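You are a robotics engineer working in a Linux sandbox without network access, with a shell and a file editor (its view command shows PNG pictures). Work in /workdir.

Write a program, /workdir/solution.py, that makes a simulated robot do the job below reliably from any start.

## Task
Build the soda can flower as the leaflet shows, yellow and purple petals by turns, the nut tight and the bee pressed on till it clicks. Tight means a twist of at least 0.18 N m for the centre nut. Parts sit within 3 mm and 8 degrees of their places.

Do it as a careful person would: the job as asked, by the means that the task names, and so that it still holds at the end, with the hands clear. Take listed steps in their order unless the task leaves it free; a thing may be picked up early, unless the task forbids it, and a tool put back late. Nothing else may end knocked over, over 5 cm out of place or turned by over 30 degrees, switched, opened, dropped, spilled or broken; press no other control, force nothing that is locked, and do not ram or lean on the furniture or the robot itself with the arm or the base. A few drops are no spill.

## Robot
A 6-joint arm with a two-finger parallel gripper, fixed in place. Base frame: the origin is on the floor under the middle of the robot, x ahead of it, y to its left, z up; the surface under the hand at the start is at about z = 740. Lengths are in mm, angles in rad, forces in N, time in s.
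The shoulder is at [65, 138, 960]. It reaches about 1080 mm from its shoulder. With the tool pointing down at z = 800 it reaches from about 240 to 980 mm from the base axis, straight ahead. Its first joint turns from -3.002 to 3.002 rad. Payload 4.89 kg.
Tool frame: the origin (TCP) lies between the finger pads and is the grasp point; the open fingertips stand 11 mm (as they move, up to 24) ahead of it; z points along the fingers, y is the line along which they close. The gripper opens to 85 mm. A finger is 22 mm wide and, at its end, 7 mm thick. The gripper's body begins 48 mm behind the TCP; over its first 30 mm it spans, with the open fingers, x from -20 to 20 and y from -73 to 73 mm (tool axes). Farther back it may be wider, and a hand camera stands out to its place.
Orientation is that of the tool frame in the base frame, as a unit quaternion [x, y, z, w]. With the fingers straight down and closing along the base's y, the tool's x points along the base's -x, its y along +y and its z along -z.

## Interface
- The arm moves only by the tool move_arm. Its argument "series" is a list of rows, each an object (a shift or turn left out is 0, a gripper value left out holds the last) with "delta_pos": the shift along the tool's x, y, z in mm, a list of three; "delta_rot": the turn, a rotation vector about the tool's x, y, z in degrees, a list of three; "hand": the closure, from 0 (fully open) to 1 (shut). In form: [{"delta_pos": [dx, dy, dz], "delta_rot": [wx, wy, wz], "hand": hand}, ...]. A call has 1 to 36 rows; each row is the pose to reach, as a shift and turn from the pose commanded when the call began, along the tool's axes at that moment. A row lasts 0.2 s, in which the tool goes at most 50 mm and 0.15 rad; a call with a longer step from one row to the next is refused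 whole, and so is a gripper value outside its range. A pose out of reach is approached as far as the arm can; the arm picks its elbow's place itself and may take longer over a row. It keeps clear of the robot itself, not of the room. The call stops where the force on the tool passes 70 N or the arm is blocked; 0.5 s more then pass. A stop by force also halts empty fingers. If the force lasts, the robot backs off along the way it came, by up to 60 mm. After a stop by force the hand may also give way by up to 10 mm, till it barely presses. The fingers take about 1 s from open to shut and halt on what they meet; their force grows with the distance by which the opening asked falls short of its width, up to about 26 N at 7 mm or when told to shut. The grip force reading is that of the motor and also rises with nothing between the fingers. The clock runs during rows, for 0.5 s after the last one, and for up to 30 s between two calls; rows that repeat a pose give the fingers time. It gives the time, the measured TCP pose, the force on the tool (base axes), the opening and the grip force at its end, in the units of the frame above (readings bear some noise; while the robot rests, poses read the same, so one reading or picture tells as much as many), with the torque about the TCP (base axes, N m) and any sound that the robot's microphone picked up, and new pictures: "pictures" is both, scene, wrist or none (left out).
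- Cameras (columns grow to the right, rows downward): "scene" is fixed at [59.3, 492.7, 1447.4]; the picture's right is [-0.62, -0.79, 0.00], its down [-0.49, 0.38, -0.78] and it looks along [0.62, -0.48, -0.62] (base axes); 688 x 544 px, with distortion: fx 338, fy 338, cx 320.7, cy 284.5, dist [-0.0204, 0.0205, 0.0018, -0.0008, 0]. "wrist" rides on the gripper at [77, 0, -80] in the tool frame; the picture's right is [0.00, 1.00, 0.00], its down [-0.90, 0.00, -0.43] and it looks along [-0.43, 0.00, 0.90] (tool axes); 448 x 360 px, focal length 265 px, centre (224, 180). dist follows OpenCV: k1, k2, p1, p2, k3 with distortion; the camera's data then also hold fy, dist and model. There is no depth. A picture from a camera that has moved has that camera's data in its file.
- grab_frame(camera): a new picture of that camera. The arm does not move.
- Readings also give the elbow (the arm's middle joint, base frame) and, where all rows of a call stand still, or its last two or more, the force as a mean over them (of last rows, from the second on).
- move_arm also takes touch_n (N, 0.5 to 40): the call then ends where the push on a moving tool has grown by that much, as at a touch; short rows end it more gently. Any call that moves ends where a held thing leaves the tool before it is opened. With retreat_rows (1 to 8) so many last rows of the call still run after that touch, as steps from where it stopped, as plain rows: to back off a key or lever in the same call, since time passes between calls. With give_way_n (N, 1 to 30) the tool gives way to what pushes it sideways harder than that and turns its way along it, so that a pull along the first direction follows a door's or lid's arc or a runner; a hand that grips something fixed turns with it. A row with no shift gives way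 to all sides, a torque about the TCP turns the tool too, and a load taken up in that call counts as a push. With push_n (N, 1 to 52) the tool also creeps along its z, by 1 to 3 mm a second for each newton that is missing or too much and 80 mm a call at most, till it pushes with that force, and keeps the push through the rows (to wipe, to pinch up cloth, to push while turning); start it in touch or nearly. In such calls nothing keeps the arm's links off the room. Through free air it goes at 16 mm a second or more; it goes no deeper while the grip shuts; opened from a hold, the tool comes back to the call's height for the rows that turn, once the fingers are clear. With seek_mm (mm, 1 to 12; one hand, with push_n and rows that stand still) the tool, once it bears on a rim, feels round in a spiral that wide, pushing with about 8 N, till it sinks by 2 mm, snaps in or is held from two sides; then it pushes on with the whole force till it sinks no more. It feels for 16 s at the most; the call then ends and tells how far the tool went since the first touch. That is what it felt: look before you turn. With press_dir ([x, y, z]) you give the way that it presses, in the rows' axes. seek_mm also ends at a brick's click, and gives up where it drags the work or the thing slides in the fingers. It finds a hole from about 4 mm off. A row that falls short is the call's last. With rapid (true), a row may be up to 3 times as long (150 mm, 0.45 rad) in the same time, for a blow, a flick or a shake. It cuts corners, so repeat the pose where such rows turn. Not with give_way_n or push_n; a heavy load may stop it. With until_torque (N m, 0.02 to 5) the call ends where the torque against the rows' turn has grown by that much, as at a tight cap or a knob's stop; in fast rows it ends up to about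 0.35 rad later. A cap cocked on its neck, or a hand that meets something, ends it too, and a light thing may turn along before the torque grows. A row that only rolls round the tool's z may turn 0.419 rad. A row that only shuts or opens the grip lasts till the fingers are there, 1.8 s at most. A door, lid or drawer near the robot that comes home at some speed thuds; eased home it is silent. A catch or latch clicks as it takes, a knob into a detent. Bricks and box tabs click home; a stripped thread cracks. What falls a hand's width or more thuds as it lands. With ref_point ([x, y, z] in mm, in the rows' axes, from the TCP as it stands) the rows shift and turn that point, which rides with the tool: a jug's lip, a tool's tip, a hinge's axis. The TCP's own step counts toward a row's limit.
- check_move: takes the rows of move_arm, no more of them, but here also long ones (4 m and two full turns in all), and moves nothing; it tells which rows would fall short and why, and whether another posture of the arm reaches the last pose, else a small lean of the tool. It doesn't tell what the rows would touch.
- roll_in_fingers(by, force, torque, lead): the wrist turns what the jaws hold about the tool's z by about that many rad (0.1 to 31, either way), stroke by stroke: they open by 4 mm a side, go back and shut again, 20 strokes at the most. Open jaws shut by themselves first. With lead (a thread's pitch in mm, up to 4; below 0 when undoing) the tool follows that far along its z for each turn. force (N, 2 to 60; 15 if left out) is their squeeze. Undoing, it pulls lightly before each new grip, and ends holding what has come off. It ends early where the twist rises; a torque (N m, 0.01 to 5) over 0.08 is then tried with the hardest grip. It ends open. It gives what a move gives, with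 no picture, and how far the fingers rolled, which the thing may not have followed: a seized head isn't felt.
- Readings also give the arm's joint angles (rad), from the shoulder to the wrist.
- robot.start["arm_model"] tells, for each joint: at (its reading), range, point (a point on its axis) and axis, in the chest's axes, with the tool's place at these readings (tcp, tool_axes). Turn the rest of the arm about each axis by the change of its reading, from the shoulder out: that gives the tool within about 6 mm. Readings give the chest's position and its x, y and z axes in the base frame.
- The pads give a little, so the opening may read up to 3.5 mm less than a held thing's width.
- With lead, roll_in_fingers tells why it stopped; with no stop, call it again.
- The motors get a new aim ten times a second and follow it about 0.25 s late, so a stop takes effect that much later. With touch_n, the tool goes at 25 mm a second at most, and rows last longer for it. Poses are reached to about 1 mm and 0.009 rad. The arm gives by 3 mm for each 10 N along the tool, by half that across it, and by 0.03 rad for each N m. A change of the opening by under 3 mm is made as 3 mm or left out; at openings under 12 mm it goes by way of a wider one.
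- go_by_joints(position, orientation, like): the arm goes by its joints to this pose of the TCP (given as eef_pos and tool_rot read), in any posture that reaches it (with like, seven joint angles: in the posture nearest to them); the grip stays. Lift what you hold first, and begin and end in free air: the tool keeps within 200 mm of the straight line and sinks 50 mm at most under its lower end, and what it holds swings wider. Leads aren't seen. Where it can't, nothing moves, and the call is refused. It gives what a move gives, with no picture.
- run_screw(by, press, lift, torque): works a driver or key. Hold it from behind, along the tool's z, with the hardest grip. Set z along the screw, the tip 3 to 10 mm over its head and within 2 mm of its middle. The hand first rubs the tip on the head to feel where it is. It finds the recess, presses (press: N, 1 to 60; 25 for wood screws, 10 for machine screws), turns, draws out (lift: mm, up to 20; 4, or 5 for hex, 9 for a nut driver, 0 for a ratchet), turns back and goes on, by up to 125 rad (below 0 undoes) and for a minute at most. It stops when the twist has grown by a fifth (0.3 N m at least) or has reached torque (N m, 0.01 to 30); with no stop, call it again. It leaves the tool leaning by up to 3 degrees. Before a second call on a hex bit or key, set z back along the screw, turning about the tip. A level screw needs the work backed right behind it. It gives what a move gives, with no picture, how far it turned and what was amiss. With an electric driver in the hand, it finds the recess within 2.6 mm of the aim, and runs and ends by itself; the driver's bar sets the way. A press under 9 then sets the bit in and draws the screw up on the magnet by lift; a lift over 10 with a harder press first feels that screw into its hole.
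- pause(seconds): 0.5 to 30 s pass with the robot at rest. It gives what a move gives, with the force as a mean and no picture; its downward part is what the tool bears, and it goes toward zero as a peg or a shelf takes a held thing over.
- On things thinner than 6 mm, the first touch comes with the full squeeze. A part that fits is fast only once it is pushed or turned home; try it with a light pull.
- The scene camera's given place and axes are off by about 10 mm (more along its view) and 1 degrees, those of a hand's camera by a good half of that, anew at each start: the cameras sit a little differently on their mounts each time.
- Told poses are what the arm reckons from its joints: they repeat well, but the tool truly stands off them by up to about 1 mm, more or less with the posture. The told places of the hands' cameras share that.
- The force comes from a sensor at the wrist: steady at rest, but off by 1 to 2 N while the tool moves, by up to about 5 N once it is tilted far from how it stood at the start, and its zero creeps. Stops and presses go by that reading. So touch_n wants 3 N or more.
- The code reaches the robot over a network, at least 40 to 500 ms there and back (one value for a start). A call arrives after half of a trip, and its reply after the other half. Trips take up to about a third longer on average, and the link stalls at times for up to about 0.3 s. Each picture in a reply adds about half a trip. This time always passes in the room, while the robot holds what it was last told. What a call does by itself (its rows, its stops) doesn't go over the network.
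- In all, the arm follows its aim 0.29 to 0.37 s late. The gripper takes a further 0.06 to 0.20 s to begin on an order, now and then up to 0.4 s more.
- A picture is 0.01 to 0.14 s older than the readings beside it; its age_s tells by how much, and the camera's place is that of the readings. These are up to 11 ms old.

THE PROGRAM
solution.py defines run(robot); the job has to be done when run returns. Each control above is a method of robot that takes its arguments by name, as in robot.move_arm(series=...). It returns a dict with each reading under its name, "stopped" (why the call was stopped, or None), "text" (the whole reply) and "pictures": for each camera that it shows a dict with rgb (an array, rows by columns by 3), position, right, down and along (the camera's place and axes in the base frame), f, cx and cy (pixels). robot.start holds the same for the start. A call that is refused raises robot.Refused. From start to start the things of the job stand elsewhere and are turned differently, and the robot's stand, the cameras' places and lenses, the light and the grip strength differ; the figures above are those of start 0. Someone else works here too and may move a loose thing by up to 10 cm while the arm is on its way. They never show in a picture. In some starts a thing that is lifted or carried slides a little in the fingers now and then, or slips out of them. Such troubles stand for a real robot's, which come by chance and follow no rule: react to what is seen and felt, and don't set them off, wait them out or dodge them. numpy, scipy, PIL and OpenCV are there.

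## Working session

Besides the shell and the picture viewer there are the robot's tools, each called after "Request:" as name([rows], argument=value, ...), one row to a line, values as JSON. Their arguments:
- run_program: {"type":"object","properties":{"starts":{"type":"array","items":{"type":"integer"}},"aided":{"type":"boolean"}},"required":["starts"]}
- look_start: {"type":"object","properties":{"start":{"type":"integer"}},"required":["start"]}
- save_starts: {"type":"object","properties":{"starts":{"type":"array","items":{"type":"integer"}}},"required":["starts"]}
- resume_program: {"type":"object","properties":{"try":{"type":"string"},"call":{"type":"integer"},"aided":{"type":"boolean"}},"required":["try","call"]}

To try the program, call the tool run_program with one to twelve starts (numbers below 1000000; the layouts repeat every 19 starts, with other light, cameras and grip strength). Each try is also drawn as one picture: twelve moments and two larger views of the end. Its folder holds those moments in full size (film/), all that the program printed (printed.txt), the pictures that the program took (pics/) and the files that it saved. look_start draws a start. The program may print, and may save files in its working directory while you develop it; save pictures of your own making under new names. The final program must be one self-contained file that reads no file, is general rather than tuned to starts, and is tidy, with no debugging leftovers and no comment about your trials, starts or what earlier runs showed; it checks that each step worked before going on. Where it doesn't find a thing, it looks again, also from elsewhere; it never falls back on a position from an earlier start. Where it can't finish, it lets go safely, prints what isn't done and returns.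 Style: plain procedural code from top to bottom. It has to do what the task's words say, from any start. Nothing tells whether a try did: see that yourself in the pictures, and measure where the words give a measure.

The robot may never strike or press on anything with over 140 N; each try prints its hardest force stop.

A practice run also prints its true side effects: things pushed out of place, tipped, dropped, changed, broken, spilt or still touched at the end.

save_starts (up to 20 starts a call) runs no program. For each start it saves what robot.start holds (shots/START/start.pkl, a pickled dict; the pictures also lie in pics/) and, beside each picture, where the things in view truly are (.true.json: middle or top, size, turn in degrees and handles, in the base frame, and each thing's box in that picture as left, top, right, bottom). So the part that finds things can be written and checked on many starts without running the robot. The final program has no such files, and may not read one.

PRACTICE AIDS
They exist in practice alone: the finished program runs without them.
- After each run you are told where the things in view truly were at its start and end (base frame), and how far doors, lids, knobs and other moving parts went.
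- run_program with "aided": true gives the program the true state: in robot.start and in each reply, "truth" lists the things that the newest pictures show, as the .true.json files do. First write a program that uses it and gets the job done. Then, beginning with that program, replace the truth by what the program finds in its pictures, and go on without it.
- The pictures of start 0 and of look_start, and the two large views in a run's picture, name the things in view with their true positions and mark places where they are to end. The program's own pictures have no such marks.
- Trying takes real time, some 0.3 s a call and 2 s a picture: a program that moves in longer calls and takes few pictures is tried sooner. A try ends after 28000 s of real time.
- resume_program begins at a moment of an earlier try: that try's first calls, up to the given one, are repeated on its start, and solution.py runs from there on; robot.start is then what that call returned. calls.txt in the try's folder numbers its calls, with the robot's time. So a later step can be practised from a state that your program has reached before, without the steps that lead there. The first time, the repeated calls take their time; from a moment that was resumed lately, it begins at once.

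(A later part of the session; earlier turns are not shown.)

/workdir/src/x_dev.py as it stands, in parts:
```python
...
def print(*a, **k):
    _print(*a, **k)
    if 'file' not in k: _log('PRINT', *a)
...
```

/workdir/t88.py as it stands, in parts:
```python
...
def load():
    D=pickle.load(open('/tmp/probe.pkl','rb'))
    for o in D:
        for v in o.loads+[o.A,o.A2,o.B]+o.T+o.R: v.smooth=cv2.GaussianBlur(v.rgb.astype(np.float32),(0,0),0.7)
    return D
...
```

```bash
cd /workdir && python3 - <<'E'
import numpy as np
A=np.load('/tmp/A.npy'); ok=(A[:,5]<1.0)&(A[:,5]>0.3); B=A[ok]; print(len(B))
y=B[:,4]; print('raw',y.mean().round(2),y.std().round(2))
for name,cols in (('tabA',[7]),('tabA+side',[7,2]),('tabA+side+slot',[7,2,9]),('clean+side',[6,2]),('A,A2,side',[7,8,2]),('A,side,n',[7,2,1]),('A,side,slotT',[7,2,10])):
    X=np.c_[B[:,cols],np.ones(len(B))]; b=np.linalg.lstsq(X,y,rcond=None)[0]; r=y-X@b; print(name,b.round(2),'sd',r.std().round(3),'mad',(1.48*np.median(abs(r))).round(3))
X=np.c_[B[:,[7,2]],np.ones(len(B))]; r=y-X@np.linalg.lstsq(X,y,rcond=None)[0]
for S in np.unique(B[:,0]): print(S,r[B[:,0]==S].round(2))
E
```

```text
50
raw 0.02 0.25
tabA [ 0.55 -0.05] sd 0.171 mad 0.176
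tabA+side [ 0.54  0.01 -0.05] sd 0.171 mad 0.19
tabA+side+slot [ 0.53  0.01 -0.04 -0.02] sd 0.17 mad 0.181
clean+side [ 0.14  0.04 -0.02] sd 0.227 mad 0.19
A,A2,side [ 0.42  0.16  0.02 -0.04] sd 0.165 mad 0.181
A,side,n [ 0.56 -0.01 -0.03  0.06] sd 0.154 mad 0.148
A,side,slotT [ 0.54  0.02 -0.35  0.04] sd 0.144 mad 0.132
0.0 [ 0.22  0.09 -0.13  0.1 ]
8.0 [-0.08 -0.13 -0.15 -0.01 -0.13  0.18 -0.09]
12.0 [-0.    0.13  0.25 -0.05  0.01 -0.05 -0.35 -0.04]
13.0 [ 0.13  0.17  0.14 -0.09  0.06  0.13 -0.33 -0.11 -0.24 -0.32]
29.0 [0.07 0.1  0.13 0.17 0.31]
44.0 [ 0.18  0.18  0.15 -0.01  0.03 -0.29 -0.15  0.28]
53.0 [ 0.01 -0.09  0.08  0.14 -0.18 -0.11 -0.41  0.09]
```

```bash
cd /workdir && wc -l src/*.py && cat build.sh && cat src/10_head.py src/20_motion.py
```

```text
    14 src/10_head.py
   210 src/20_motion.py
   208 src/30_vision.py
   270 src/40_parts.py
   131 src/50_survey.py
   322 src/60_plan.py
   603 src/70_actions.py
   110 src/80_run.py
    22 src/exp_survey.py
    14 src/exp_util.py
    85 src/x_dev.py
    46 src/x_exp1.py
    29 src/x_exp10.py
    23 src/x_exp2.py
    26 src/x_exp3.py
    13 src/x_exp4.py
    29 src/x_exp5.py
    14 src/x_exp6.py
    27 src/x_exp7.py
    37 src/x_exp8.py
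    34 src/x_exp9.py
    26 src/x_res.py
    37 src/x_res2.py
    50 src/x_res3.py
    37 src/x_res4.py
    31 src/x_res5.py
  2448 total
#!/bin/bash
cd /workdir; cat src/[0-9]*.py > solution.py; [ "$1" = dev ] && cat src/x_dev.py >> solution.py; python3 -c "import ast;ast.parse(open('solution.py').read())"; wc -l solution.py
"""Builds the soda can flower with one arm and its wrist camera.

Lengths are in mm, angles in degrees unless a name says otherwise. A pose is a
pair (position, rotation matrix) in the base frame.
"""
from types import SimpleNamespace

import cv2
import numpy as np
from scipy.optimize import least_squares
from scipy.spatial import cKDTree
from scipy.spatial.distance import cdist
from scipy.spatial.transform import Rotation

# ---------------------------------------------------------------- geometry

UP = np.array([0.0, 0.0, 1.0])
TOOL_DOWN = np.diag([-1.0, 1.0, -1.0])
CAMERA_AT = np.array([77.0, 0.0, -80.0])
CAMERA_AXES = np.array([[0.0, 1.0, 0.0], [-0.9028, 0.0, -0.43], [-0.43, 0.0, 0.9028]]).T

state = SimpleNamespace()


class Stuck(Exception):
    """The job cannot go on."""


class Setback(Exception):
    """A step did not work, or a thing is not where it was; a new look round may help."""


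def unit(v):
    return v / (np.linalg.norm(v, axis=-1, keepdims=True) + 1e-12)


def wrap(angle, period=360.0):
    return (angle + period / 2) % period - period / 2


def turn(vector):
    """Rotation matrix of a rotation vector in degrees."""
    return Rotation.from_rotvec(np.radians(vector)).as_matrix()


def heading(v):
    return np.degrees(np.arctan2(v[1], v[0]))


def spoke(angle):
    """Level unit vectors at these headings."""
    a = np.radians(angle)
    return np.stack([np.cos(a), np.sin(a), 0.0 * a], -1)


def angle_between(a, b):
    return np.degrees(np.arccos(np.clip(unit(a) @ unit(b), -1, 1)))


def level(point, z):
    return np.array([point[0], point[1], z], float)


def apart(a, b):
    return np.hypot(a[0] - b[0], a[1] - b[1])


def attitude(yaw, pitch=0.0, roll=0.0):
    return turn([0, 0, yaw]) @ turn([0, pitch, 0]) @ turn([roll, 0, 0])


def compose(outer, inner):
    return outer[0] + outer[1] @ inner[0], outer[1] @ inner[1]


def inverse(pose):
    return -pose[1].T @ pose[0], pose[1].T


def shifted(pose, shift):
    return pose[0] + shift, pose[1]


def backed(pose, distance):
    """The tool pose drawn back along its fingers."""
    return shifted(pose, -distance * pose[1][:, 2])


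def swing(a, b):
    """The angle between two orientations."""
    return np.degrees(np.arccos(np.clip((np.trace(a.T @ b) - 1) / 2, -1, 1)))


def downward(yaw=0.0, pitch=0.0):
    """Tool pointing down; its camera looks along the heading yaw, raised by pitch."""
    return attitude(yaw, -pitch) @ TOOL_DOWN


def fingertip(gap):
    """How far the fingertips stand ahead of the TCP at this opening."""
    return np.interp(gap, [0, 14, 26, 43, 60, 85], [24.0, 24.1, 23.7, 22.2, 19.0, 11.0])


# ---------------------------------------------------------------- arm

def arm_posture(p, R):
    """First and last joint angle, spare reach (none if the arm would meet itself), and points along the wrist and forearm."""
    centre = p - 242 * R[:, 2]
    out = centre - state.shoulder
    first = heading(out) - np.degrees(np.arcsin(min(1.0, 133.5 / np.hypot(out[0], out[1]))))
    side = spoke(first + 90)
    inward = unit(np.cross(side, R[:, 2]))
    last = np.degrees(np.arctan2(np.cross(inward, R[:, 0]) @ R[:, 2], inward @ R[:, 0]))
    knuckle = centre + 100 * inward
    forearm_end = knuckle - 133.5 * side
    span = np.linalg.norm(forearm_end - state.shoulder)
    links = np.array([centre, knuckle, knuckle - 70 * side, forearm_end])
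    folded = min(span, np.hypot(out[0], out[1])) < 190 or abs(R[:, 2] @ side) > 0.87
    return first, last, -np.inf if folded else 812 - span, links


def lean_and_yaw(p, R):
    """Splits an orientation into a lean from the vertical and a yaw that the last joint can follow."""
    axis = np.cross(-UP, R[:, 2])
    lean = unit(axis) * angle_between(-UP, R[:, 2])
    yaw = heading((turn(-lean) @ R @ TOOL_DOWN)[:, 0])
    first, last, _, _ = arm_posture(p, R)
    return lean, first - last + wrap(yaw - first + last)


def poses_between(start, end, step=45.0):
    (p0, R0), (p1, R1) = start, end
    lean0, yaw0 = lean_and_yaw(p0, R0)
    lean1, yaw1 = lean_and_yaw(p1, R1)
    sweep = np.linalg.norm(lean1 - lean0) + abs(yaw1 - yaw0)
    count = int(max(1, np.ceil(np.linalg.norm(p1 - p0) / step), np.ceil(sweep / 7.8)))
    return [(p0 + s * (p1 - p0), turn(lean0 + s * (lean1 - lean0)) @ downward(yaw0 + s * (yaw1 - yaw0)))
            for s in np.arange(1, count + 1) / count]


def tool_pose():
    return np.array(state.reply["eef_pos"], float), Rotation.from_quat(state.reply["tool_rot"]).as_matrix()


def finger_gap():
    return state.reply["finger_gap"]


def take_reply(reply, aim=None):
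    """Keeps the reply and follows the commanded pose, which the rows are counted from."""
    state.reply = reply
    state.clicks += any(line.startswith("heard") and ("snap" in line or "click" in line) for line in reply["text"].splitlines())
    p, R = tool_pose()
    if aim is None or reply["stopped"] or np.linalg.norm(p - aim[0]) > 2.5:
        state.aim = (p, R)
    else:
        drift = Rotation.from_matrix(R @ aim[1].T).as_rotvec(degrees=True)
        state.aim = (aim[0] + 0.3 * (p - aim[0]), turn(0.3 * drift) @ aim[1])
    return reply


def run_poses(poses, gap=None, look=False, **options):
    """Drives through the poses; tells whether the arm got to the end."""
    for begin in range(0, len(poses), 36):
        p0, R0 = state.aim
        part = poses[begin:begin + 36]
        rows = [{"delta_pos": (R0.T @ (p - p0)).tolist(),
                 "delta_rot": Rotation.from_matrix(R0.T @ R).as_rotvec(degrees=True).tolist()} for p, R in part]
        if gap is not None:
            for row in rows:
                row["hand"] = float(np.clip(1 - gap / 85, 0, 1))
        pictures = "wrist" if look and begin + 36 >= len(poses) else "none"
        reply = take_reply(state.robot.move_arm(series=rows, pictures=pictures, **options), part[-1])
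        if state.load and "left the tool" in (reply["stopped"] or ""):
            kind, state.load = state.load.kind, None
            raise Setback("the " + kind + " slipped out of the fingers")
        if reply["stopped"] or np.linalg.norm(tool_pose()[0] - part[-1][0]) > 8:
            return False
    return True


def move(pose, step=45.0, **options):
    """Straight move of the TCP."""
    poses = poses_between(state.aim, pose, step)
    return run_poses(poses + poses[-1:], **options)


def feel(pose, step=4.5, force=4):
    """Slow straight move that ends at a touch; tells whether it met nothing."""
    return run_poses(poses_between(state.aim, pose, step), touch_n=force)


def hover(pose, miss, look=False):
    """Comes to rest at the tool pose; miss gives the error that is left, and its ratio to what is allowed.

    The joints stick, so the tool comes down the same way again and again until it stands true.
    """
    side = spoke(heading(pose[0]) + 45)
    move(shifted(pose, 6 * UP), step=12)
    correction = -6 * UP
    for attempt in range(16):
        run_poses([shifted(state.aim, correction + shift) for shift in (6 * UP + 4.5 * side, 6 * UP, 3 * UP, 0, 0, 0)], look=look)
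        error, ratio = miss()
        if ratio < 1 + attempt / 12:
            break
        correction = -error * max(0.25, 0.8 / (1 + attempt))
    return error


def sink(z, force):
    """Goes straight down to this height in short steps; tells whether it got there with less than this force."""
    rest = np.array(state.reply["wrist_force"])
    for steps_left in range(int(np.ceil((tool_pose()[0][2] - z) / 2.2)), 0, -1):
        run_poses([shifted(state.aim, (z - tool_pose()[0][2]) / steps_left * UP)] * 2)
        if np.linalg.norm(state.reply["wrist_force"] - rest) > force:
            return False
    return True


def set_gap(gap, look=False):
    run_poses([state.aim], gap=gap, look=look)
    return finger_gap()
```

```bash
cd /workdir && cat src/70_actions.py
```

```text
# ---------------------------------------------------------------- looking

SURVEY = ([(410, y, -12) for y in (280, 80, -120, -320, -520)] + [(570, y, -12) for y in (-520, -320, -120, 80, 280)]
          + [(690, 280, 3), (700, 80, 3), (700, -120, 3), (690, -320, 3), (660, -520, 8)])
EDGES = ([(270, y, 0.3) for y in (320, 110, -100, -310, -520)] + [(480, -700, -0.3), (760, -680, -0.7)]
         + [(1000, y, -0.7) for y in (-420, -120, 180)] + [(760, 420, -0.4), (480, 420, -0.2)])


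def go(pose, gap=None, look=False):
    """Travels to the pose; gives the view from there if asked for."""
    if not travel(pose, gap, look):
        raise Setback("the arm found no way through")
    return take_view(state.reply) if look else None


def look_from(target, towards_eye, distance, gap=85):
    pose = viewpoint(target, towards_eye, distance, gap)
    return [take_view(state.reply)] if pose and travel(pose, gap, look=True) else []


def rise():
    """Draws the hand back and up, clear of all that is on the table."""
    move(backed(state.aim, 30), step=15)
    for _ in range(3):
        if travel(within_reach((state.aim[0], downward(lean_and_yaw(*state.aim)[1])), 1060)):
            return
        feel(backed(state.aim, 50), force=6)
    feel(within_reach(state.aim, 1060), force=8)


def look_round():
    """Takes pictures of the whole table from above."""
    rise()
    replies = []
    for x, y, pitch in SURVEY:
        R = downward(0, pitch)
        if move((np.array([x, y, 1130.0]) - R @ CAMERA_AT, R), gap=85, look=True):
            replies.append(state.reply)
    if state.tint is None:
        state.tint = table_tint([reply["pictures"]["wrist"]["rgb"] for reply in replies[:10]])
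    return [take_view(reply) for reply in replies]


def flower_spheres():
    return np.vstack([np.zeros((0, 4))] + [spheres_of(kind, shifted(pose, state.stand)) for kind, pose in state.built.values()])


def blank_out(view):
    """Marks as hidden what the flower covers in the view."""
    for sphere in flower_spheres():
        depth = (sphere[:3] - view.eye) @ view.axes[:, 2]
        if depth > 40:
            middle = [int(v) for v in project(view, sphere[:3])]
            cv2.circle(view.labels, middle, int(view.f * (sphere[3] + 5) / depth), HIDDEN, -1)
    return view


def still_needed(kind):
    return NEEDED[kind] - sum(built == kind for built, _ in state.built.values())


def is_missing(kind):
    """Whether a part that could be of this kind is neither built in nor known to lie on the table."""
    def short_of(kinds):
        return sum(map(still_needed, kinds)) > sum(part.kind in kinds or TUMBLED.get(part.kind) == kinds for part in state.loose)

    return kind != "stand" and short_of(TUMBLED.get(kind, (kind,))) and (kind not in PETALS or short_of(PETALS))


def take_stock(views):
    """Finds the loose parts in the views."""
    for view in views:
        blank_out(view)
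    state.loose = [part for kind in NEEDED if kind != "stand" and still_needed(kind) > 0
                   for part in find_parts(kind, views, SHAPES[kind].sure)[:still_needed(kind)]]


def is_new(part):
    return all(apart(a, b) > 16 for other in state.loose
               for a, b in [(part.pose[0], other.pose[0]), (middle_of(part.kind, part.pose), middle_of(other.kind, other.pose))])


def candidates(views, least):
    """The missing parts, upright or fallen over, that the views seem to show; the likeliest first."""
    parts = [part for kind in filter(is_missing, SHAPES) for part in find_parts(kind, views, least * SHAPES[kind].sure)]
    return sorted(filter(is_new, parts), key=lambda part: -part.score / SHAPES[part.kind].sure)


def look_at(middle, away, within=50):
    """Looks closely at a place on the table from two sides; tells whether a missing part lies there."""
    close = [blank_out(view) for side in (-35, 35) for view in look_from(middle, UP + 0.7 * spoke(away + side), 180)]
    found = [part for part in candidates(close, 1) if apart(middle_of(part.kind, part.pose), middle) < within][:1]
    state.loose += found
    return bool(found)


def look_closer(views):
    """Looks closely at whatever may be a missing part."""
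    for likely in candidates(views, 0.6)[:8]:
        if is_missing(likely.kind) and is_new(likely):
            look_at(middle_of(likely.kind, likely.pose), heading(likely.pose[1][:, 2]))


def complete_stock(views):
    """Searches for the parts that the views did not show: fallen over, at the table's edges or under the flower."""
    look_closer(views)
    if any(map(is_missing, SHAPES)):
        sights = [(np.array([x, y, TABLE_Z]), UP + lean * spoke(heading((x, y))), 370) for x, y, lean in EDGES]
        sights += [(state.stand + 90 * spoke(side), UP + 0.9 * spoke(side), 290) for side in range(30, 360, 60)]
        views = views + [view for sight in sights for view in look_from(*sight)]
        take_stock(views)
        look_closer(views)


def get_bearings():
    """Maps the table, calibrates the camera and finds the stand and the parts."""
    views = look_round()
    for calibrated in (False, True):
        map_table(views)
        stands, hubs = (find_parts(kind, views, 0.3, 4 if calibrated else 1) for kind in ("stand", "hub"))
        if not stands or not hubs:
            raise Setback("the stand or the hub is not in sight")
        state.stand = level(stands[0].pose[0], TABLE_Z)
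        take_stock(views)
        map_obstacles()
        if not calibrated:
            middle = hubs[0].pose[0] + HUB_THICK * UP
            close = [view for side in (-90, 0, 90)
                     for view in look_from(middle, UP - 0.45 * spoke(heading(middle) + side), 190)]
            for _ in range(3):
                used, error = calibrate(close + views_of(middle, views, 5), hubs[0])
            yaws = [heading(view.R[:, 0]) for view in used]
            if len(used) < 4 or error > 0.6 or np.linalg.norm(spoke(np.array(yaws)).mean(0)) > 0.92:
                raise Setback("the camera is not calibrated")
            for view in views:
                place_camera(view, state.mount)
    complete_stock(views)
    map_obstacles()
    state.axis = arm_posture(state.stand + 200 * UP, downward())[0] + 18


def unblocked(outline, pose, spheres):
    """The outline without the points that the spheres hide from the eye."""
    centres = (spheres[:, :3] - pose[0]) @ pose[1]

    def seen(eye):
        points, tangents = outline(eye)
        offsets = centres - points[:, None]
        along = (offsets * unit(eye - points)[:, None]).sum(2)
        free = ~((along > spheres[:, 3]) & ((offsets ** 2).sum(2) - along ** 2 < spheres[:, 3] ** 2)).any(1)
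        return points[free], tangents[free]

    return seen


def in_the_way(view):
    """Spheres round all that may hide a part of the flower in this view."""
    held = [spheres_of(state.load.kind, compose((view.p, view.R), state.load.held))] if state.load else []
    return np.vstack([flower_spheres(), *held])


def edge_share(outline, pose, views):
    """How much of the outline lies on edges in the views, at this very pose."""
    return fit_pose(outline, pose, views, [0.3] * 6, reaches=(1.5,))[0]


def track_stand(views):
    """Follows the pot and its stem; tells whether the views, and the newest by itself, show them."""
    guess = state.stand, np.eye(3)
    outline = unblocked(lambda eye: joined(stand_outline(eye), stem_outline(eye)), guess, in_the_way(views[0]))
    share, pose = fit_pose(outline, guess, views, [3, 3, 0.3, 0.01, 0.01, 0.01])
    if min(share, edge_share(outline, pose, views[-1:])) < 0.3:
        return False
    state.stand = level(pose[0], TABLE_Z)
    return True


def set_hub(pose, colours):
    """Notes where the hub is, and the petals in its slots."""
    state.stand = level(pose[0], TABLE_Z)
    hub = (pose[0][2] - TABLE_Z) * UP, attitude(heading(pose[1][:, 0]))
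    state.built = {name: entry for name, entry in state.built.items() if name not in range(10)}
    state.built["hub"] = "hub", hub
    state.built.update({index: (colour, slot_pose(index, hub)) for index, colour in colours.items()})


def track_hub(views):
    """Follows the hub on the stem, and the petals with it; tells whether the views show it."""
    colours = {index: state.built[index][0] for index in range(10) if index in state.built}
    free = [index for index in range(10) if index not in colours]
    p, R = hub_pose()
    spheres = in_the_way(views[-1])
    spheres = spheres[spheres[:, 2] > p[2] + 9]
    fits = []
    for yaw in (0, -4, 4, -8, 8, -12, 12, -16, 16):
        guess = p, turn([0, 0, yaw]) @ R
        outline = unblocked(lambda eye: hub_outline(eye, free), guess, spheres)
        share, pose = fit_pose(outline, guess, views, [3, 3, 0.8, 0.3, 0.3, 3], reaches=(5, 3, 2, 1.5))
        fits.append((share * slot_match(pose, views), pose))
    score, pose = max(fits, key=lambda fit: fit[0])
    if score > 0.33:
        outline = unblocked(lambda eye: raised_hub_outline(eye, free), pose, spheres)
        _, pose = fit_pose(outline, pose, list(map(without_wood, views)), [1, 1, 0.8, 0.3, 0.3, 1.5], reaches=(2, 1.5, 1.5))
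        set_hub(pose, colours)
    return score > 0.33


def count_petals(views):
    """Reads from the views which slots hold which petals; yellow ones count as the even slots."""
    hub, colours = hub_pose(), {}
    for index in range(10):
        seats = [compose(slot_pose(index, hub), (z * UP, attitude(0, pitch))) for z, pitch in ((0, 4), (5, 11))]
        score, colour = max((pose_match(SHAPES[colour].marks[:2], seat, views), colour) for colour in PETALS for seat in seats)
        if score > 0.55:
            colours[index] = colour
    if sum(colour != PETALS[index % 2] for index, colour in colours.items()) > len(colours) / 2:
        hub, colours = (hub[0], hub[1] @ attitude(36)), {(index - 1) % 10: colour for index, colour in colours.items()}
    set_hub(hub, colours)


def crooked_petals(views):
    """The poses of the petals that stand too high or askew in their slots."""
    crooked = []
    for index in [index for index in range(10) if index in state.built]:
        seat = slot_pose(index, hub_pose())
        guesses = [compose(seat, (z * UP, attitude(0, pitch))) for z, pitch in ((0, 2), (4, 10), (2, -6))]
        share, pose = max((fit_pose(petal_outline, guess, views, [0.5, 0.5, 2, 1.5, 4, 2], seat[1]) for guess in guesses), key=lambda fit: fit[0])
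        if share > 0.6 and (pose[0][2] - seat[0][2] > 2.8 or swing(pose[1], seat[1]) > 7.5):
            crooked.append(pose)
    return crooked


def is_seated(name, views):
    """Whether the views show a part of the stack at its place on the stem."""
    kind, pose = state.built[name]
    shape, (p, R) = SHAPES[kind], shifted(pose, state.stand)
    guesses = [(p, attitude(yaw) @ R) for yaw in ((0, -8, 8, -16, 16, -24, 24) if shape.period else (0,))]
    share, pose = max((fit_pose(shape.outline, guess, views, [0.5, 0.5, 1.5, 0.5, 0.5, 4]) for guess in guesses), key=lambda fit: fit[0])
    return share > 0.35 and abs(pose[0][2] - p[2]) < 3.5 and pose_match(shape.marks[:1], pose, views) > 0.25


def track_flower(views):
    return track_hub(views) if "hub" in state.built else track_stand(views)


def stem_top(view):
    """Where the stem's end is, by a view from above and by what stands round it."""
    share, pose = fit_pose(stem_outline, (state.stand, np.eye(3)), [view], [1, 1, 0.01, 0.01, 0.01, 0.01], reaches=(3, 2, 1.5))
    seen = share > 0.55 and apart(pose[0], state.stand) < 2
    return level((pose[0] + state.stand) / 2 if seen else state.stand, STEM_TOP)


def find_flower():
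    """Looks for the stand, or the hub once it is on, from two sides; gives the views."""
    kind = "hub" if "hub" in state.built else "stand"
    height, distance, marks = (894, 190, SHAPES[kind].marks[::2]) if kind == "hub" else (850, 250, SHAPES[kind].marks)
    for _ in range(3):
        views = [view for side in (-50, 50)
                 for view in look_from(level(state.stand, height), UP - 0.5 * spoke(heading(state.stand) + side), distance)]
        if views and track_flower(views):
            if kind == "hub":
                count_petals(views)
            return views
        wide = look_from(level(state.stand, height), UP - 0.3 * spoke(heading(state.stand)), 310)
        foot = hub_pose()[0] if kind == "hub" else state.stand
        guesses = [(foot + [x, y, 0], np.eye(3)) for x in range(-130, 131, 5) for y in range(-130, 131, 5)]
        if wide:
            state.stand = level(search_pose(marks, guesses, wide, [3, 3, 0, 0, 0, 0])[1][0], TABLE_Z)
    raise Setback("the " + kind + " is not to be found")


def recheck(part, views):
    """Measures a loose part anew in close views; one that was found again after a doubt is doubted less."""
    shape, views = SHAPES[part.kind], list(map(blank_out, views))
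    guesses = part.pose, search_pose(shape.marks, [part.pose], views, spread_of(part.kind, 2.3, 3))[1]
    score, pose = max((measure_part(part.kind, guess, views) for guess in guesses), key=lambda fit: fit[0])
    newest = max(pose_match(shape.marks, pose, views[-1:]) / 0.5, edge_share(shape.outline, pose, views[-1:]) / 0.35)
    if min(score / (0.72 * shape.sure), newest) < 0.7 ** failures_near(part.pose, 10):
        state.failed.append(part.pose)
        raise Setback("the " + part.kind + " is not where it was")
    part.score, part.pose = score, pose


def check_hold(part, view):
    """Measures how the part sits in the fingers, unless an earlier view showed that better and it has not slid since."""
    shape, view = SHAPES[part.kind], in_hand(view)
    if part.kind in PETALS:
        outline, spread, view = held_petal_outline, [0.5, 0.3, 0.4, 0.7, 1.5, 3], without_wood(view)
    else:
        outline, spread = shape.outline, [1.5, 0.3, 0.7, 0.3, 1.5, 3 if shape.period else 0.01]
    (p, R), fits = part.gripped, []
    for slide in (0, 2.5, 4.5, 6.5):
        for yaw in (0, -5, 5, -10, 10) if shape.period and part.kind != "bee" else (0,):
            share, pose = fit_pose(outline, (p + slide * UP, R @ attitude(yaw)), [view], spread)
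            fits.append((share - 0.005 * abs(yaw) - 0.08 * (slide > 0) - 0.06 * (pose[0][0] - p[0]) ** 2, share, pose))
    _, share, pose = max(fits, key=lambda fit: fit[0])
    if share > part.clearness or share > 0.6 and np.linalg.norm(pose[0] - part.held[0]) > 1.2:
        part.held, part.clearness = pose, share


# ---------------------------------------------------------------- handling

def grip_pose(part, places):
    grip, _ = choose_grip(part, places)
    if grip is None:
        raise Setback("the " + part.kind + " cannot be gripped where it lies")
    return grip


def pick_up(part, places=None):
    """Looks closely at the part, grips it and lifts it."""
    shape, views = SHAPES[part.kind], []
    grip = grip_pose(part, places)
    if shape.play or part.kind in TUMBLED:
        side = part.pose[1][:, 1] * np.sign((state.aim[0] - part.pose[0]) @ part.pose[1][:, 1])
        side = spoke(heading(part.pose[1][:, 2]) + 35) if part.kind in TUMBLED else side
        views += look_from(middle_of(part.kind, part.pose), UP + 0.8 * side, 170)
    tool = compose(part.pose, grip)
    wide = 60 if shape.play and clearance(backed(tool, 60), 60, scenery(part)) > 0 else shape.opening
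    views.append(go(backed(tool, 60), wide, look=True))
    recheck(part, views)
    grip = grip_pose(part, places)
    go(backed(compose(part.pose, grip), 60), shape.opening)
    state.failed.append(compose(part.pose, grip))
    if not move(backed(compose(part.pose, grip), 22), step=20, look=True):
        raise Setback("the hand met something over the " + part.kind)
    recheck(part, views + [take_view(state.reply)])
    tool = compose(part.pose, grip)
    if not feel(tool) and np.linalg.norm(tool_pose()[0] - tool[0]) > 2:
        raise Setback("the fingers met something at the " + part.kind)
    gap = set_gap(48 if part.kind == "dome" else 0)
    if abs(gap - shape.width) > 2.5:
        set_gap(shape.opening)
        raise Setback("the fingers missed the " + part.kind)
    state.failed.pop()
    p, R = compose(inverse(tool_pose()), part.pose)
    part.held = part.gripped = p - [0, p[1] - inverse(grip)[0][1], 0], R
    part.clearness = 0.3
    state.loose = [other for other in state.loose if other is not part]
    state.load = part
    out = part.pose[1][:, 2] if part.kind in PETALS else UP
    if not (move(shifted(state.aim, 16 * out), step=5) and move(within_reach(state.aim, state.aim[0][2] + 30), step=15)):
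        raise Setback("the " + part.kind + " did not come along")


def holding_at(pose):
    """The tool pose that holds the load at this pose."""
    return compose(pose, inverse(state.load.held))


def imbalance(index):
    """How lopsided the hub is loaded with one more petal in this slot."""
    return np.linalg.norm(sum(spoke(36 * slot) for slot in range(10) if slot == index or slot in state.built))


def best_place(places, height, drawback=lambda name: 0.0):
    """Of the named poses the one that the hand reaches with most ease."""
    spheres = scenery()
    options = []
    for name, pose in places:
        last = arm_posture(*holding_at(shifted(pose, height * UP)))[1]
        options.append((abs(last - arm_posture(*state.aim)[1]) / 30 + abs(last) / 60 + 30 * drawback(name), (name, pose)))
    place, _ = roomiest(options, lambda place: place_room(state.load.kind, holding_at(shifted(place[1], height * UP)), spheres))
    if place is None:
        raise Setback("there is no room to place the " + state.load.kind)
    return place


def let_go(gap, clear):
    """Opens the fingers and draws them straight back."""
    set_gap(gap)
    state.load = None
    return move(backed(state.aim, clear), step=8, look=True)


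def find_again(middle, away, within):
    if not look_at(middle, away, within):
        raise Setback("a part is not where it was left")


def put_down():
    """Sets the load on the table, the right way up if the hand can hold it so, and looks how it lies."""
    part = state.load
    pose = resting_place(part)
    if pose is None:
        raise Stuck("there is no room to set the " + part.kind + " down")
    state.failed.append(pose)
    go(holding_at(shifted(pose, 40 * UP)))
    go(holding_at(shifted(pose, 14 * UP)))
    state.failed.pop()
    feel(holding_at(pose), step=3)
    let_go(SHAPES[part.kind].opening, 40)
    middle = middle_of(part.kind, pose)
    find_again(level(middle, TABLE_Z + 10), heading(-middle), 60)


def push_out(part):
    """Slides a part that cannot be gripped where it lies into the open, with shut fingers."""
    push = choose_push(part)
    if push is None:
        raise Setback("the " + part.kind + " cannot be reached where it lies")
    tool, stroke = push
    state.failed.append(tool)
    go(backed(tool, 70), 0)
    if feel(tool):
        feel(shifted(tool, stroke), force=7)
        move(shifted(state.aim, -6 * unit(stroke)), step=6)
    move(backed(state.aim, 30), step=10)
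    state.loose = [other for other in state.loose if other is not part]
    middle = level(part.pose[0] + stroke - 12 * unit(stroke), TABLE_Z + 10)
    find_again(middle, heading(middle - state.stand), 110)


def shift_part(part):
    """Brings a part to a better place on the table, or turns it the right way up."""
    state.shifts += 1
    if state.shifts > 24:
        raise Stuck("the " + part.kind + " does not come to lie well")
    if choose_grip(part)[0] is None:
        push_out(part)
    else:
        pick_up(part)
        put_down()


def show_load(pose):
    """Holds the load at this pose and measures how it sits in the fingers; gives the view."""
    part = state.load
    go(holding_at(pose))
    run_poses([state.aim], look=True)
    if abs(finger_gap() - SHAPES[part.kind].width) > 2.5:
        raise Setback("the " + part.kind + " has slipped in the fingers")
    view = take_view(state.reply)
    check_hold(part, view)
    return view


def line_up(pose, earlier=()):
    """Holds the load at this pose and measures it and the flower, in this view and the earlier ones."""
    views = [*earlier, show_load(pose)]
    if not track_flower(views):
        raise Setback("the flower is not where it was")
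    return views


def hole_miss(hole, goal):
    """How far the held part's hole, at this height in it, is off the goal."""
    error = compose(compose(tool_pose(), state.load.held), (hole * UP, np.eye(3)))[0] - goal
    return error, np.hypot(error[0], error[1]) / 0.25


def thread(part, seat, lowest=892.0):
    """Leads the held part down the stem until it is at its seat, the TCP is at its lowest or it meets something."""
    _, (_, R) = best_place(places_for(part.kind), 0)
    ahead, aside = (unit(level(holding_at((UP, R))[1][:, axis], 0)) for axis in (0, 1))
    hole = DOME_HOLE if part.kind == "dome" else 0.0
    back = 62 if part.kind in ("leaves", "calyx", "hub") else 40
    for offset in (0 * ahead, 1.2 * ahead, -1.2 * ahead, aside, -aside, 2.4 * ahead, -2.4 * ahead):
        top = stem_top(line_up((level(state.stand, STEM_TOP + 22) - back * ahead, R))[0]) + offset
        move(holding_at((top + 14 * UP, R)))
        height = 2.5 + hover(holding_at((top + (2.5 - hole) * UP, R)), lambda: hole_miss(hole, top + 2.5 * UP))[2]
        feel(shifted(state.aim, -(height + 6) * UP), step=3, force=7)
        if compose(tool_pose(), part.held)[0][2] + hole < STEM_TOP - 4:
            feel(holding_at((level(top, max(TABLE_Z + seat, lowest - part.held[0][2])), R)), force=6)
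            return R
        move(holding_at((top + 14 * UP, R)), step=5)
    raise Setback("the " + part.kind + " did not go onto the stem")


def stack_ring(part, name, seat):
    """Slides a spacer, a collar, the hub or the dome down the stem; the fingers stay above the petals' knobs."""
    R = thread(part, seat + 1.5, 933.5 if name == "dome" else 892)
    state.built[name] = part.kind, (seat * UP, R)
    let_go(SHAPES[part.kind].width + (6 if name == "dome" else 12), STEM_TOP + 35 - state.aim[0][2])
    if not (is_seated(name, [take_view(state.reply)]) or any(is_seated(name, [view]) for view in find_flower())):
        del state.built[name]
        raise Setback("the " + part.kind + " is not at its place on the stem")


def touch_stem(R):
    """Sets the held petal's tab on the stem's end, unless the bee is on; gives the TCP's height there."""
    top = level(hub_pose()[0], STEM_TOP - TAB[2])
    expected = holding_at((top, R))[0][2]
    if "bee" in state.built:
        return expected
    move(holding_at((top + 8 * UP, R)), step=20)
    feel(holding_at((top - 6 * UP, R)), step=3)
    heights = []
    for _ in range(2):
        run_poses([shifted(state.aim, -0.8 * UP)] * 2)
        heights.append(tool_pose()[0][2])
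    move(holding_at((top + 8 * UP, R)), step=4)
    if abs(np.mean(heights) - expected) > 3:
        raise Setback("the petal's tab did not meet the stem where it should")
    return np.mean(heights)


def tab_offset(view, index, touched):
    """Where the view shows the held tab's end, in the axes of its slot.

    One view does not tell how far off the tab is; the height at which it touched the stem does.
    """
    p, R = guess = hub_pose()
    free, spheres = [slot for slot in range(10) if slot not in state.built], in_the_way(view)
    outline = unblocked(lambda eye: hub_outline(eye, free), guess, spheres[spheres[:, 2] > p[2] + 9])
    share, hub = fit_pose(outline, guess, [view], [2, 2, 0.3, 0.05, 0.05, 3])
    if share < 0.3:
        raise Setback("the flower is not where it was")
    mouth, axes = slot_pose(index, hub)
    sight = compose(compose((view.p, view.R), state.load.held), (TAB_END, np.eye(3)))[0] - view.eye
    height = mouth[2] + view.p[2] - touched + STEM_OVER_HUB
    return (view.eye + sight * (height - view.eye[2]) / sight[2] - mouth) @ axes


def tab_miss(index, touched):
    """How far the held tab's end is off its place just over the slot."""
    error = tab_offset(take_view(state.reply), index, touched) - TAB_AIM
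    return slot_pose(index, hub_pose())[1] @ error, max(abs(error) / (0.18, 0.15, 0.7))


def set_petal(part):
    """Lowers the held petal's tab into a free slot of its colour without touching the hub, which would shake out the others."""
    index, seat = best_place(places_for(part.kind), 0, imbalance)
    for angle in (0, -50, 50, 180):
        pose = shifted(seat, 55 * spoke(36 * index + angle + heading(hub_pose()[1][:, 0])) + 62 * UP)
        if part.clearness < 0.75 and place_room(part.kind, holding_at(pose), scenery()) > 5:
            show_load(pose)
    views, across = [], seat[1][:, 1]
    for shift in (45 * UP + 22 * across, 45 * UP - 22 * across, 62 * UP):
        views = line_up(shifted(slot_pose(index, hub_pose()), shift), views)
    if part.clearness < 0.4 or np.linalg.norm(part.held[0] - part.gripped[0]) > 3.5:
        raise Setback("the " + part.kind + " petal has slid in the fingers")
    seat = slot_pose(index, hub_pose())
    touched = touch_stem(seat[1])
    p, R = holding_at(shifted(seat, seat[1] @ TAB_AIM))
    move((level(p, touched + 8), R), step=20)
    hover((level(p, touched - STEM_OVER_HUB + TAB_AIM[2]), R), lambda: tab_miss(index, touched), look=True)
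    if not sink(touched - STEM_OVER_HUB + TAB[2] + 0.55, 2.0):
        move(shifted(state.aim, 20 * UP), step=3)
        raise Setback("the " + part.kind + " petal did not go into its slot")
    state.built[index] = part.kind, shifted(slot_pose(index, hub_pose()), -state.stand)
    let_go(18.5, 30)


def screw_nut(part):
    """Runs the nut down the thread until it is tight."""
    thread(part, SEATS["nut"])
    state.built["nut"] = "nut", (SEATS["nut"] * UP, np.eye(3))
    state.load = None
    slide = part.held[0][2] - part.gripped[0][2]
    if slide > 1.5:
        set_gap(36)
        feel(backed(state.aim, -slide), step=2)
    for _ in range(6):
        reply = take_reply(state.robot.roll_in_fingers(by=20, force=20, torque=0.22, lead=1.25))
        if "rose to the torque" in (reply["stopped"] or ""):
            break
    else:
        move(backed(state.aim, 45), step=10)
        del state.built["nut"]
        raise Stuck("the nut does not get tight")
    move(backed(state.aim, 45), step=10, look=True)
    if not (is_seated("nut", [take_view(state.reply)]) or is_seated("nut", find_flower())):
        del state.built["nut"]
        raise Stuck("the nut is tight, but not down on the dome")


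def press_petal(pose):
    """Presses on a petal's knob with shut fingers; the hub has to be clamped by the nut."""
    top, spheres = pose[0] + KNOB_HEIGHT * pose[1][:, 2], scenery()
    tools = [(top + (fingertip(0) + 12) * UP, downward(heading(pose[1][:, 0]) + side)) for side in (90, 270, 0, 180)]
    tool, _ = roomiest([(abs(arm_posture(*tool)[1]) / 60, tool) for tool in tools], lambda tool: clearance(tool, 0, spheres))
    if tool:
        go(shifted(tool, 40 * UP), 0)
        feel(shifted(tool, -22 * UP), force=5)
        move(shifted(tool, 40 * UP), step=10)


def straighten_petals():
    """Presses home the petals that stand crooked; tells whether all sit well then."""
    for _ in range(3):
        crooked = crooked_petals(find_flower())
        if not crooked:
            return True
        for pose in crooked:
            press_petal(pose)
    return False


def press_bee(part):
    """Presses the bee's cap onto the stem's end until it clicks."""
    clicks = state.clicks
    R = thread(part, SEATS["bee"])
    for _ in range(16):
        if state.clicks == clicks and abs(state.reply["wrist_force"][2]) < 48:
            move(shifted(state.aim, -2 * UP), step=2)
    if state.clicks == clicks:
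        move(shifted(state.aim, 40 * UP), step=5)
        raise Setback("the bee did not click")
    state.built["bee"] = "bee", (SEATS["bee"] * UP, R)
    let_go(SHAPES["bee"].opening, 45)
```

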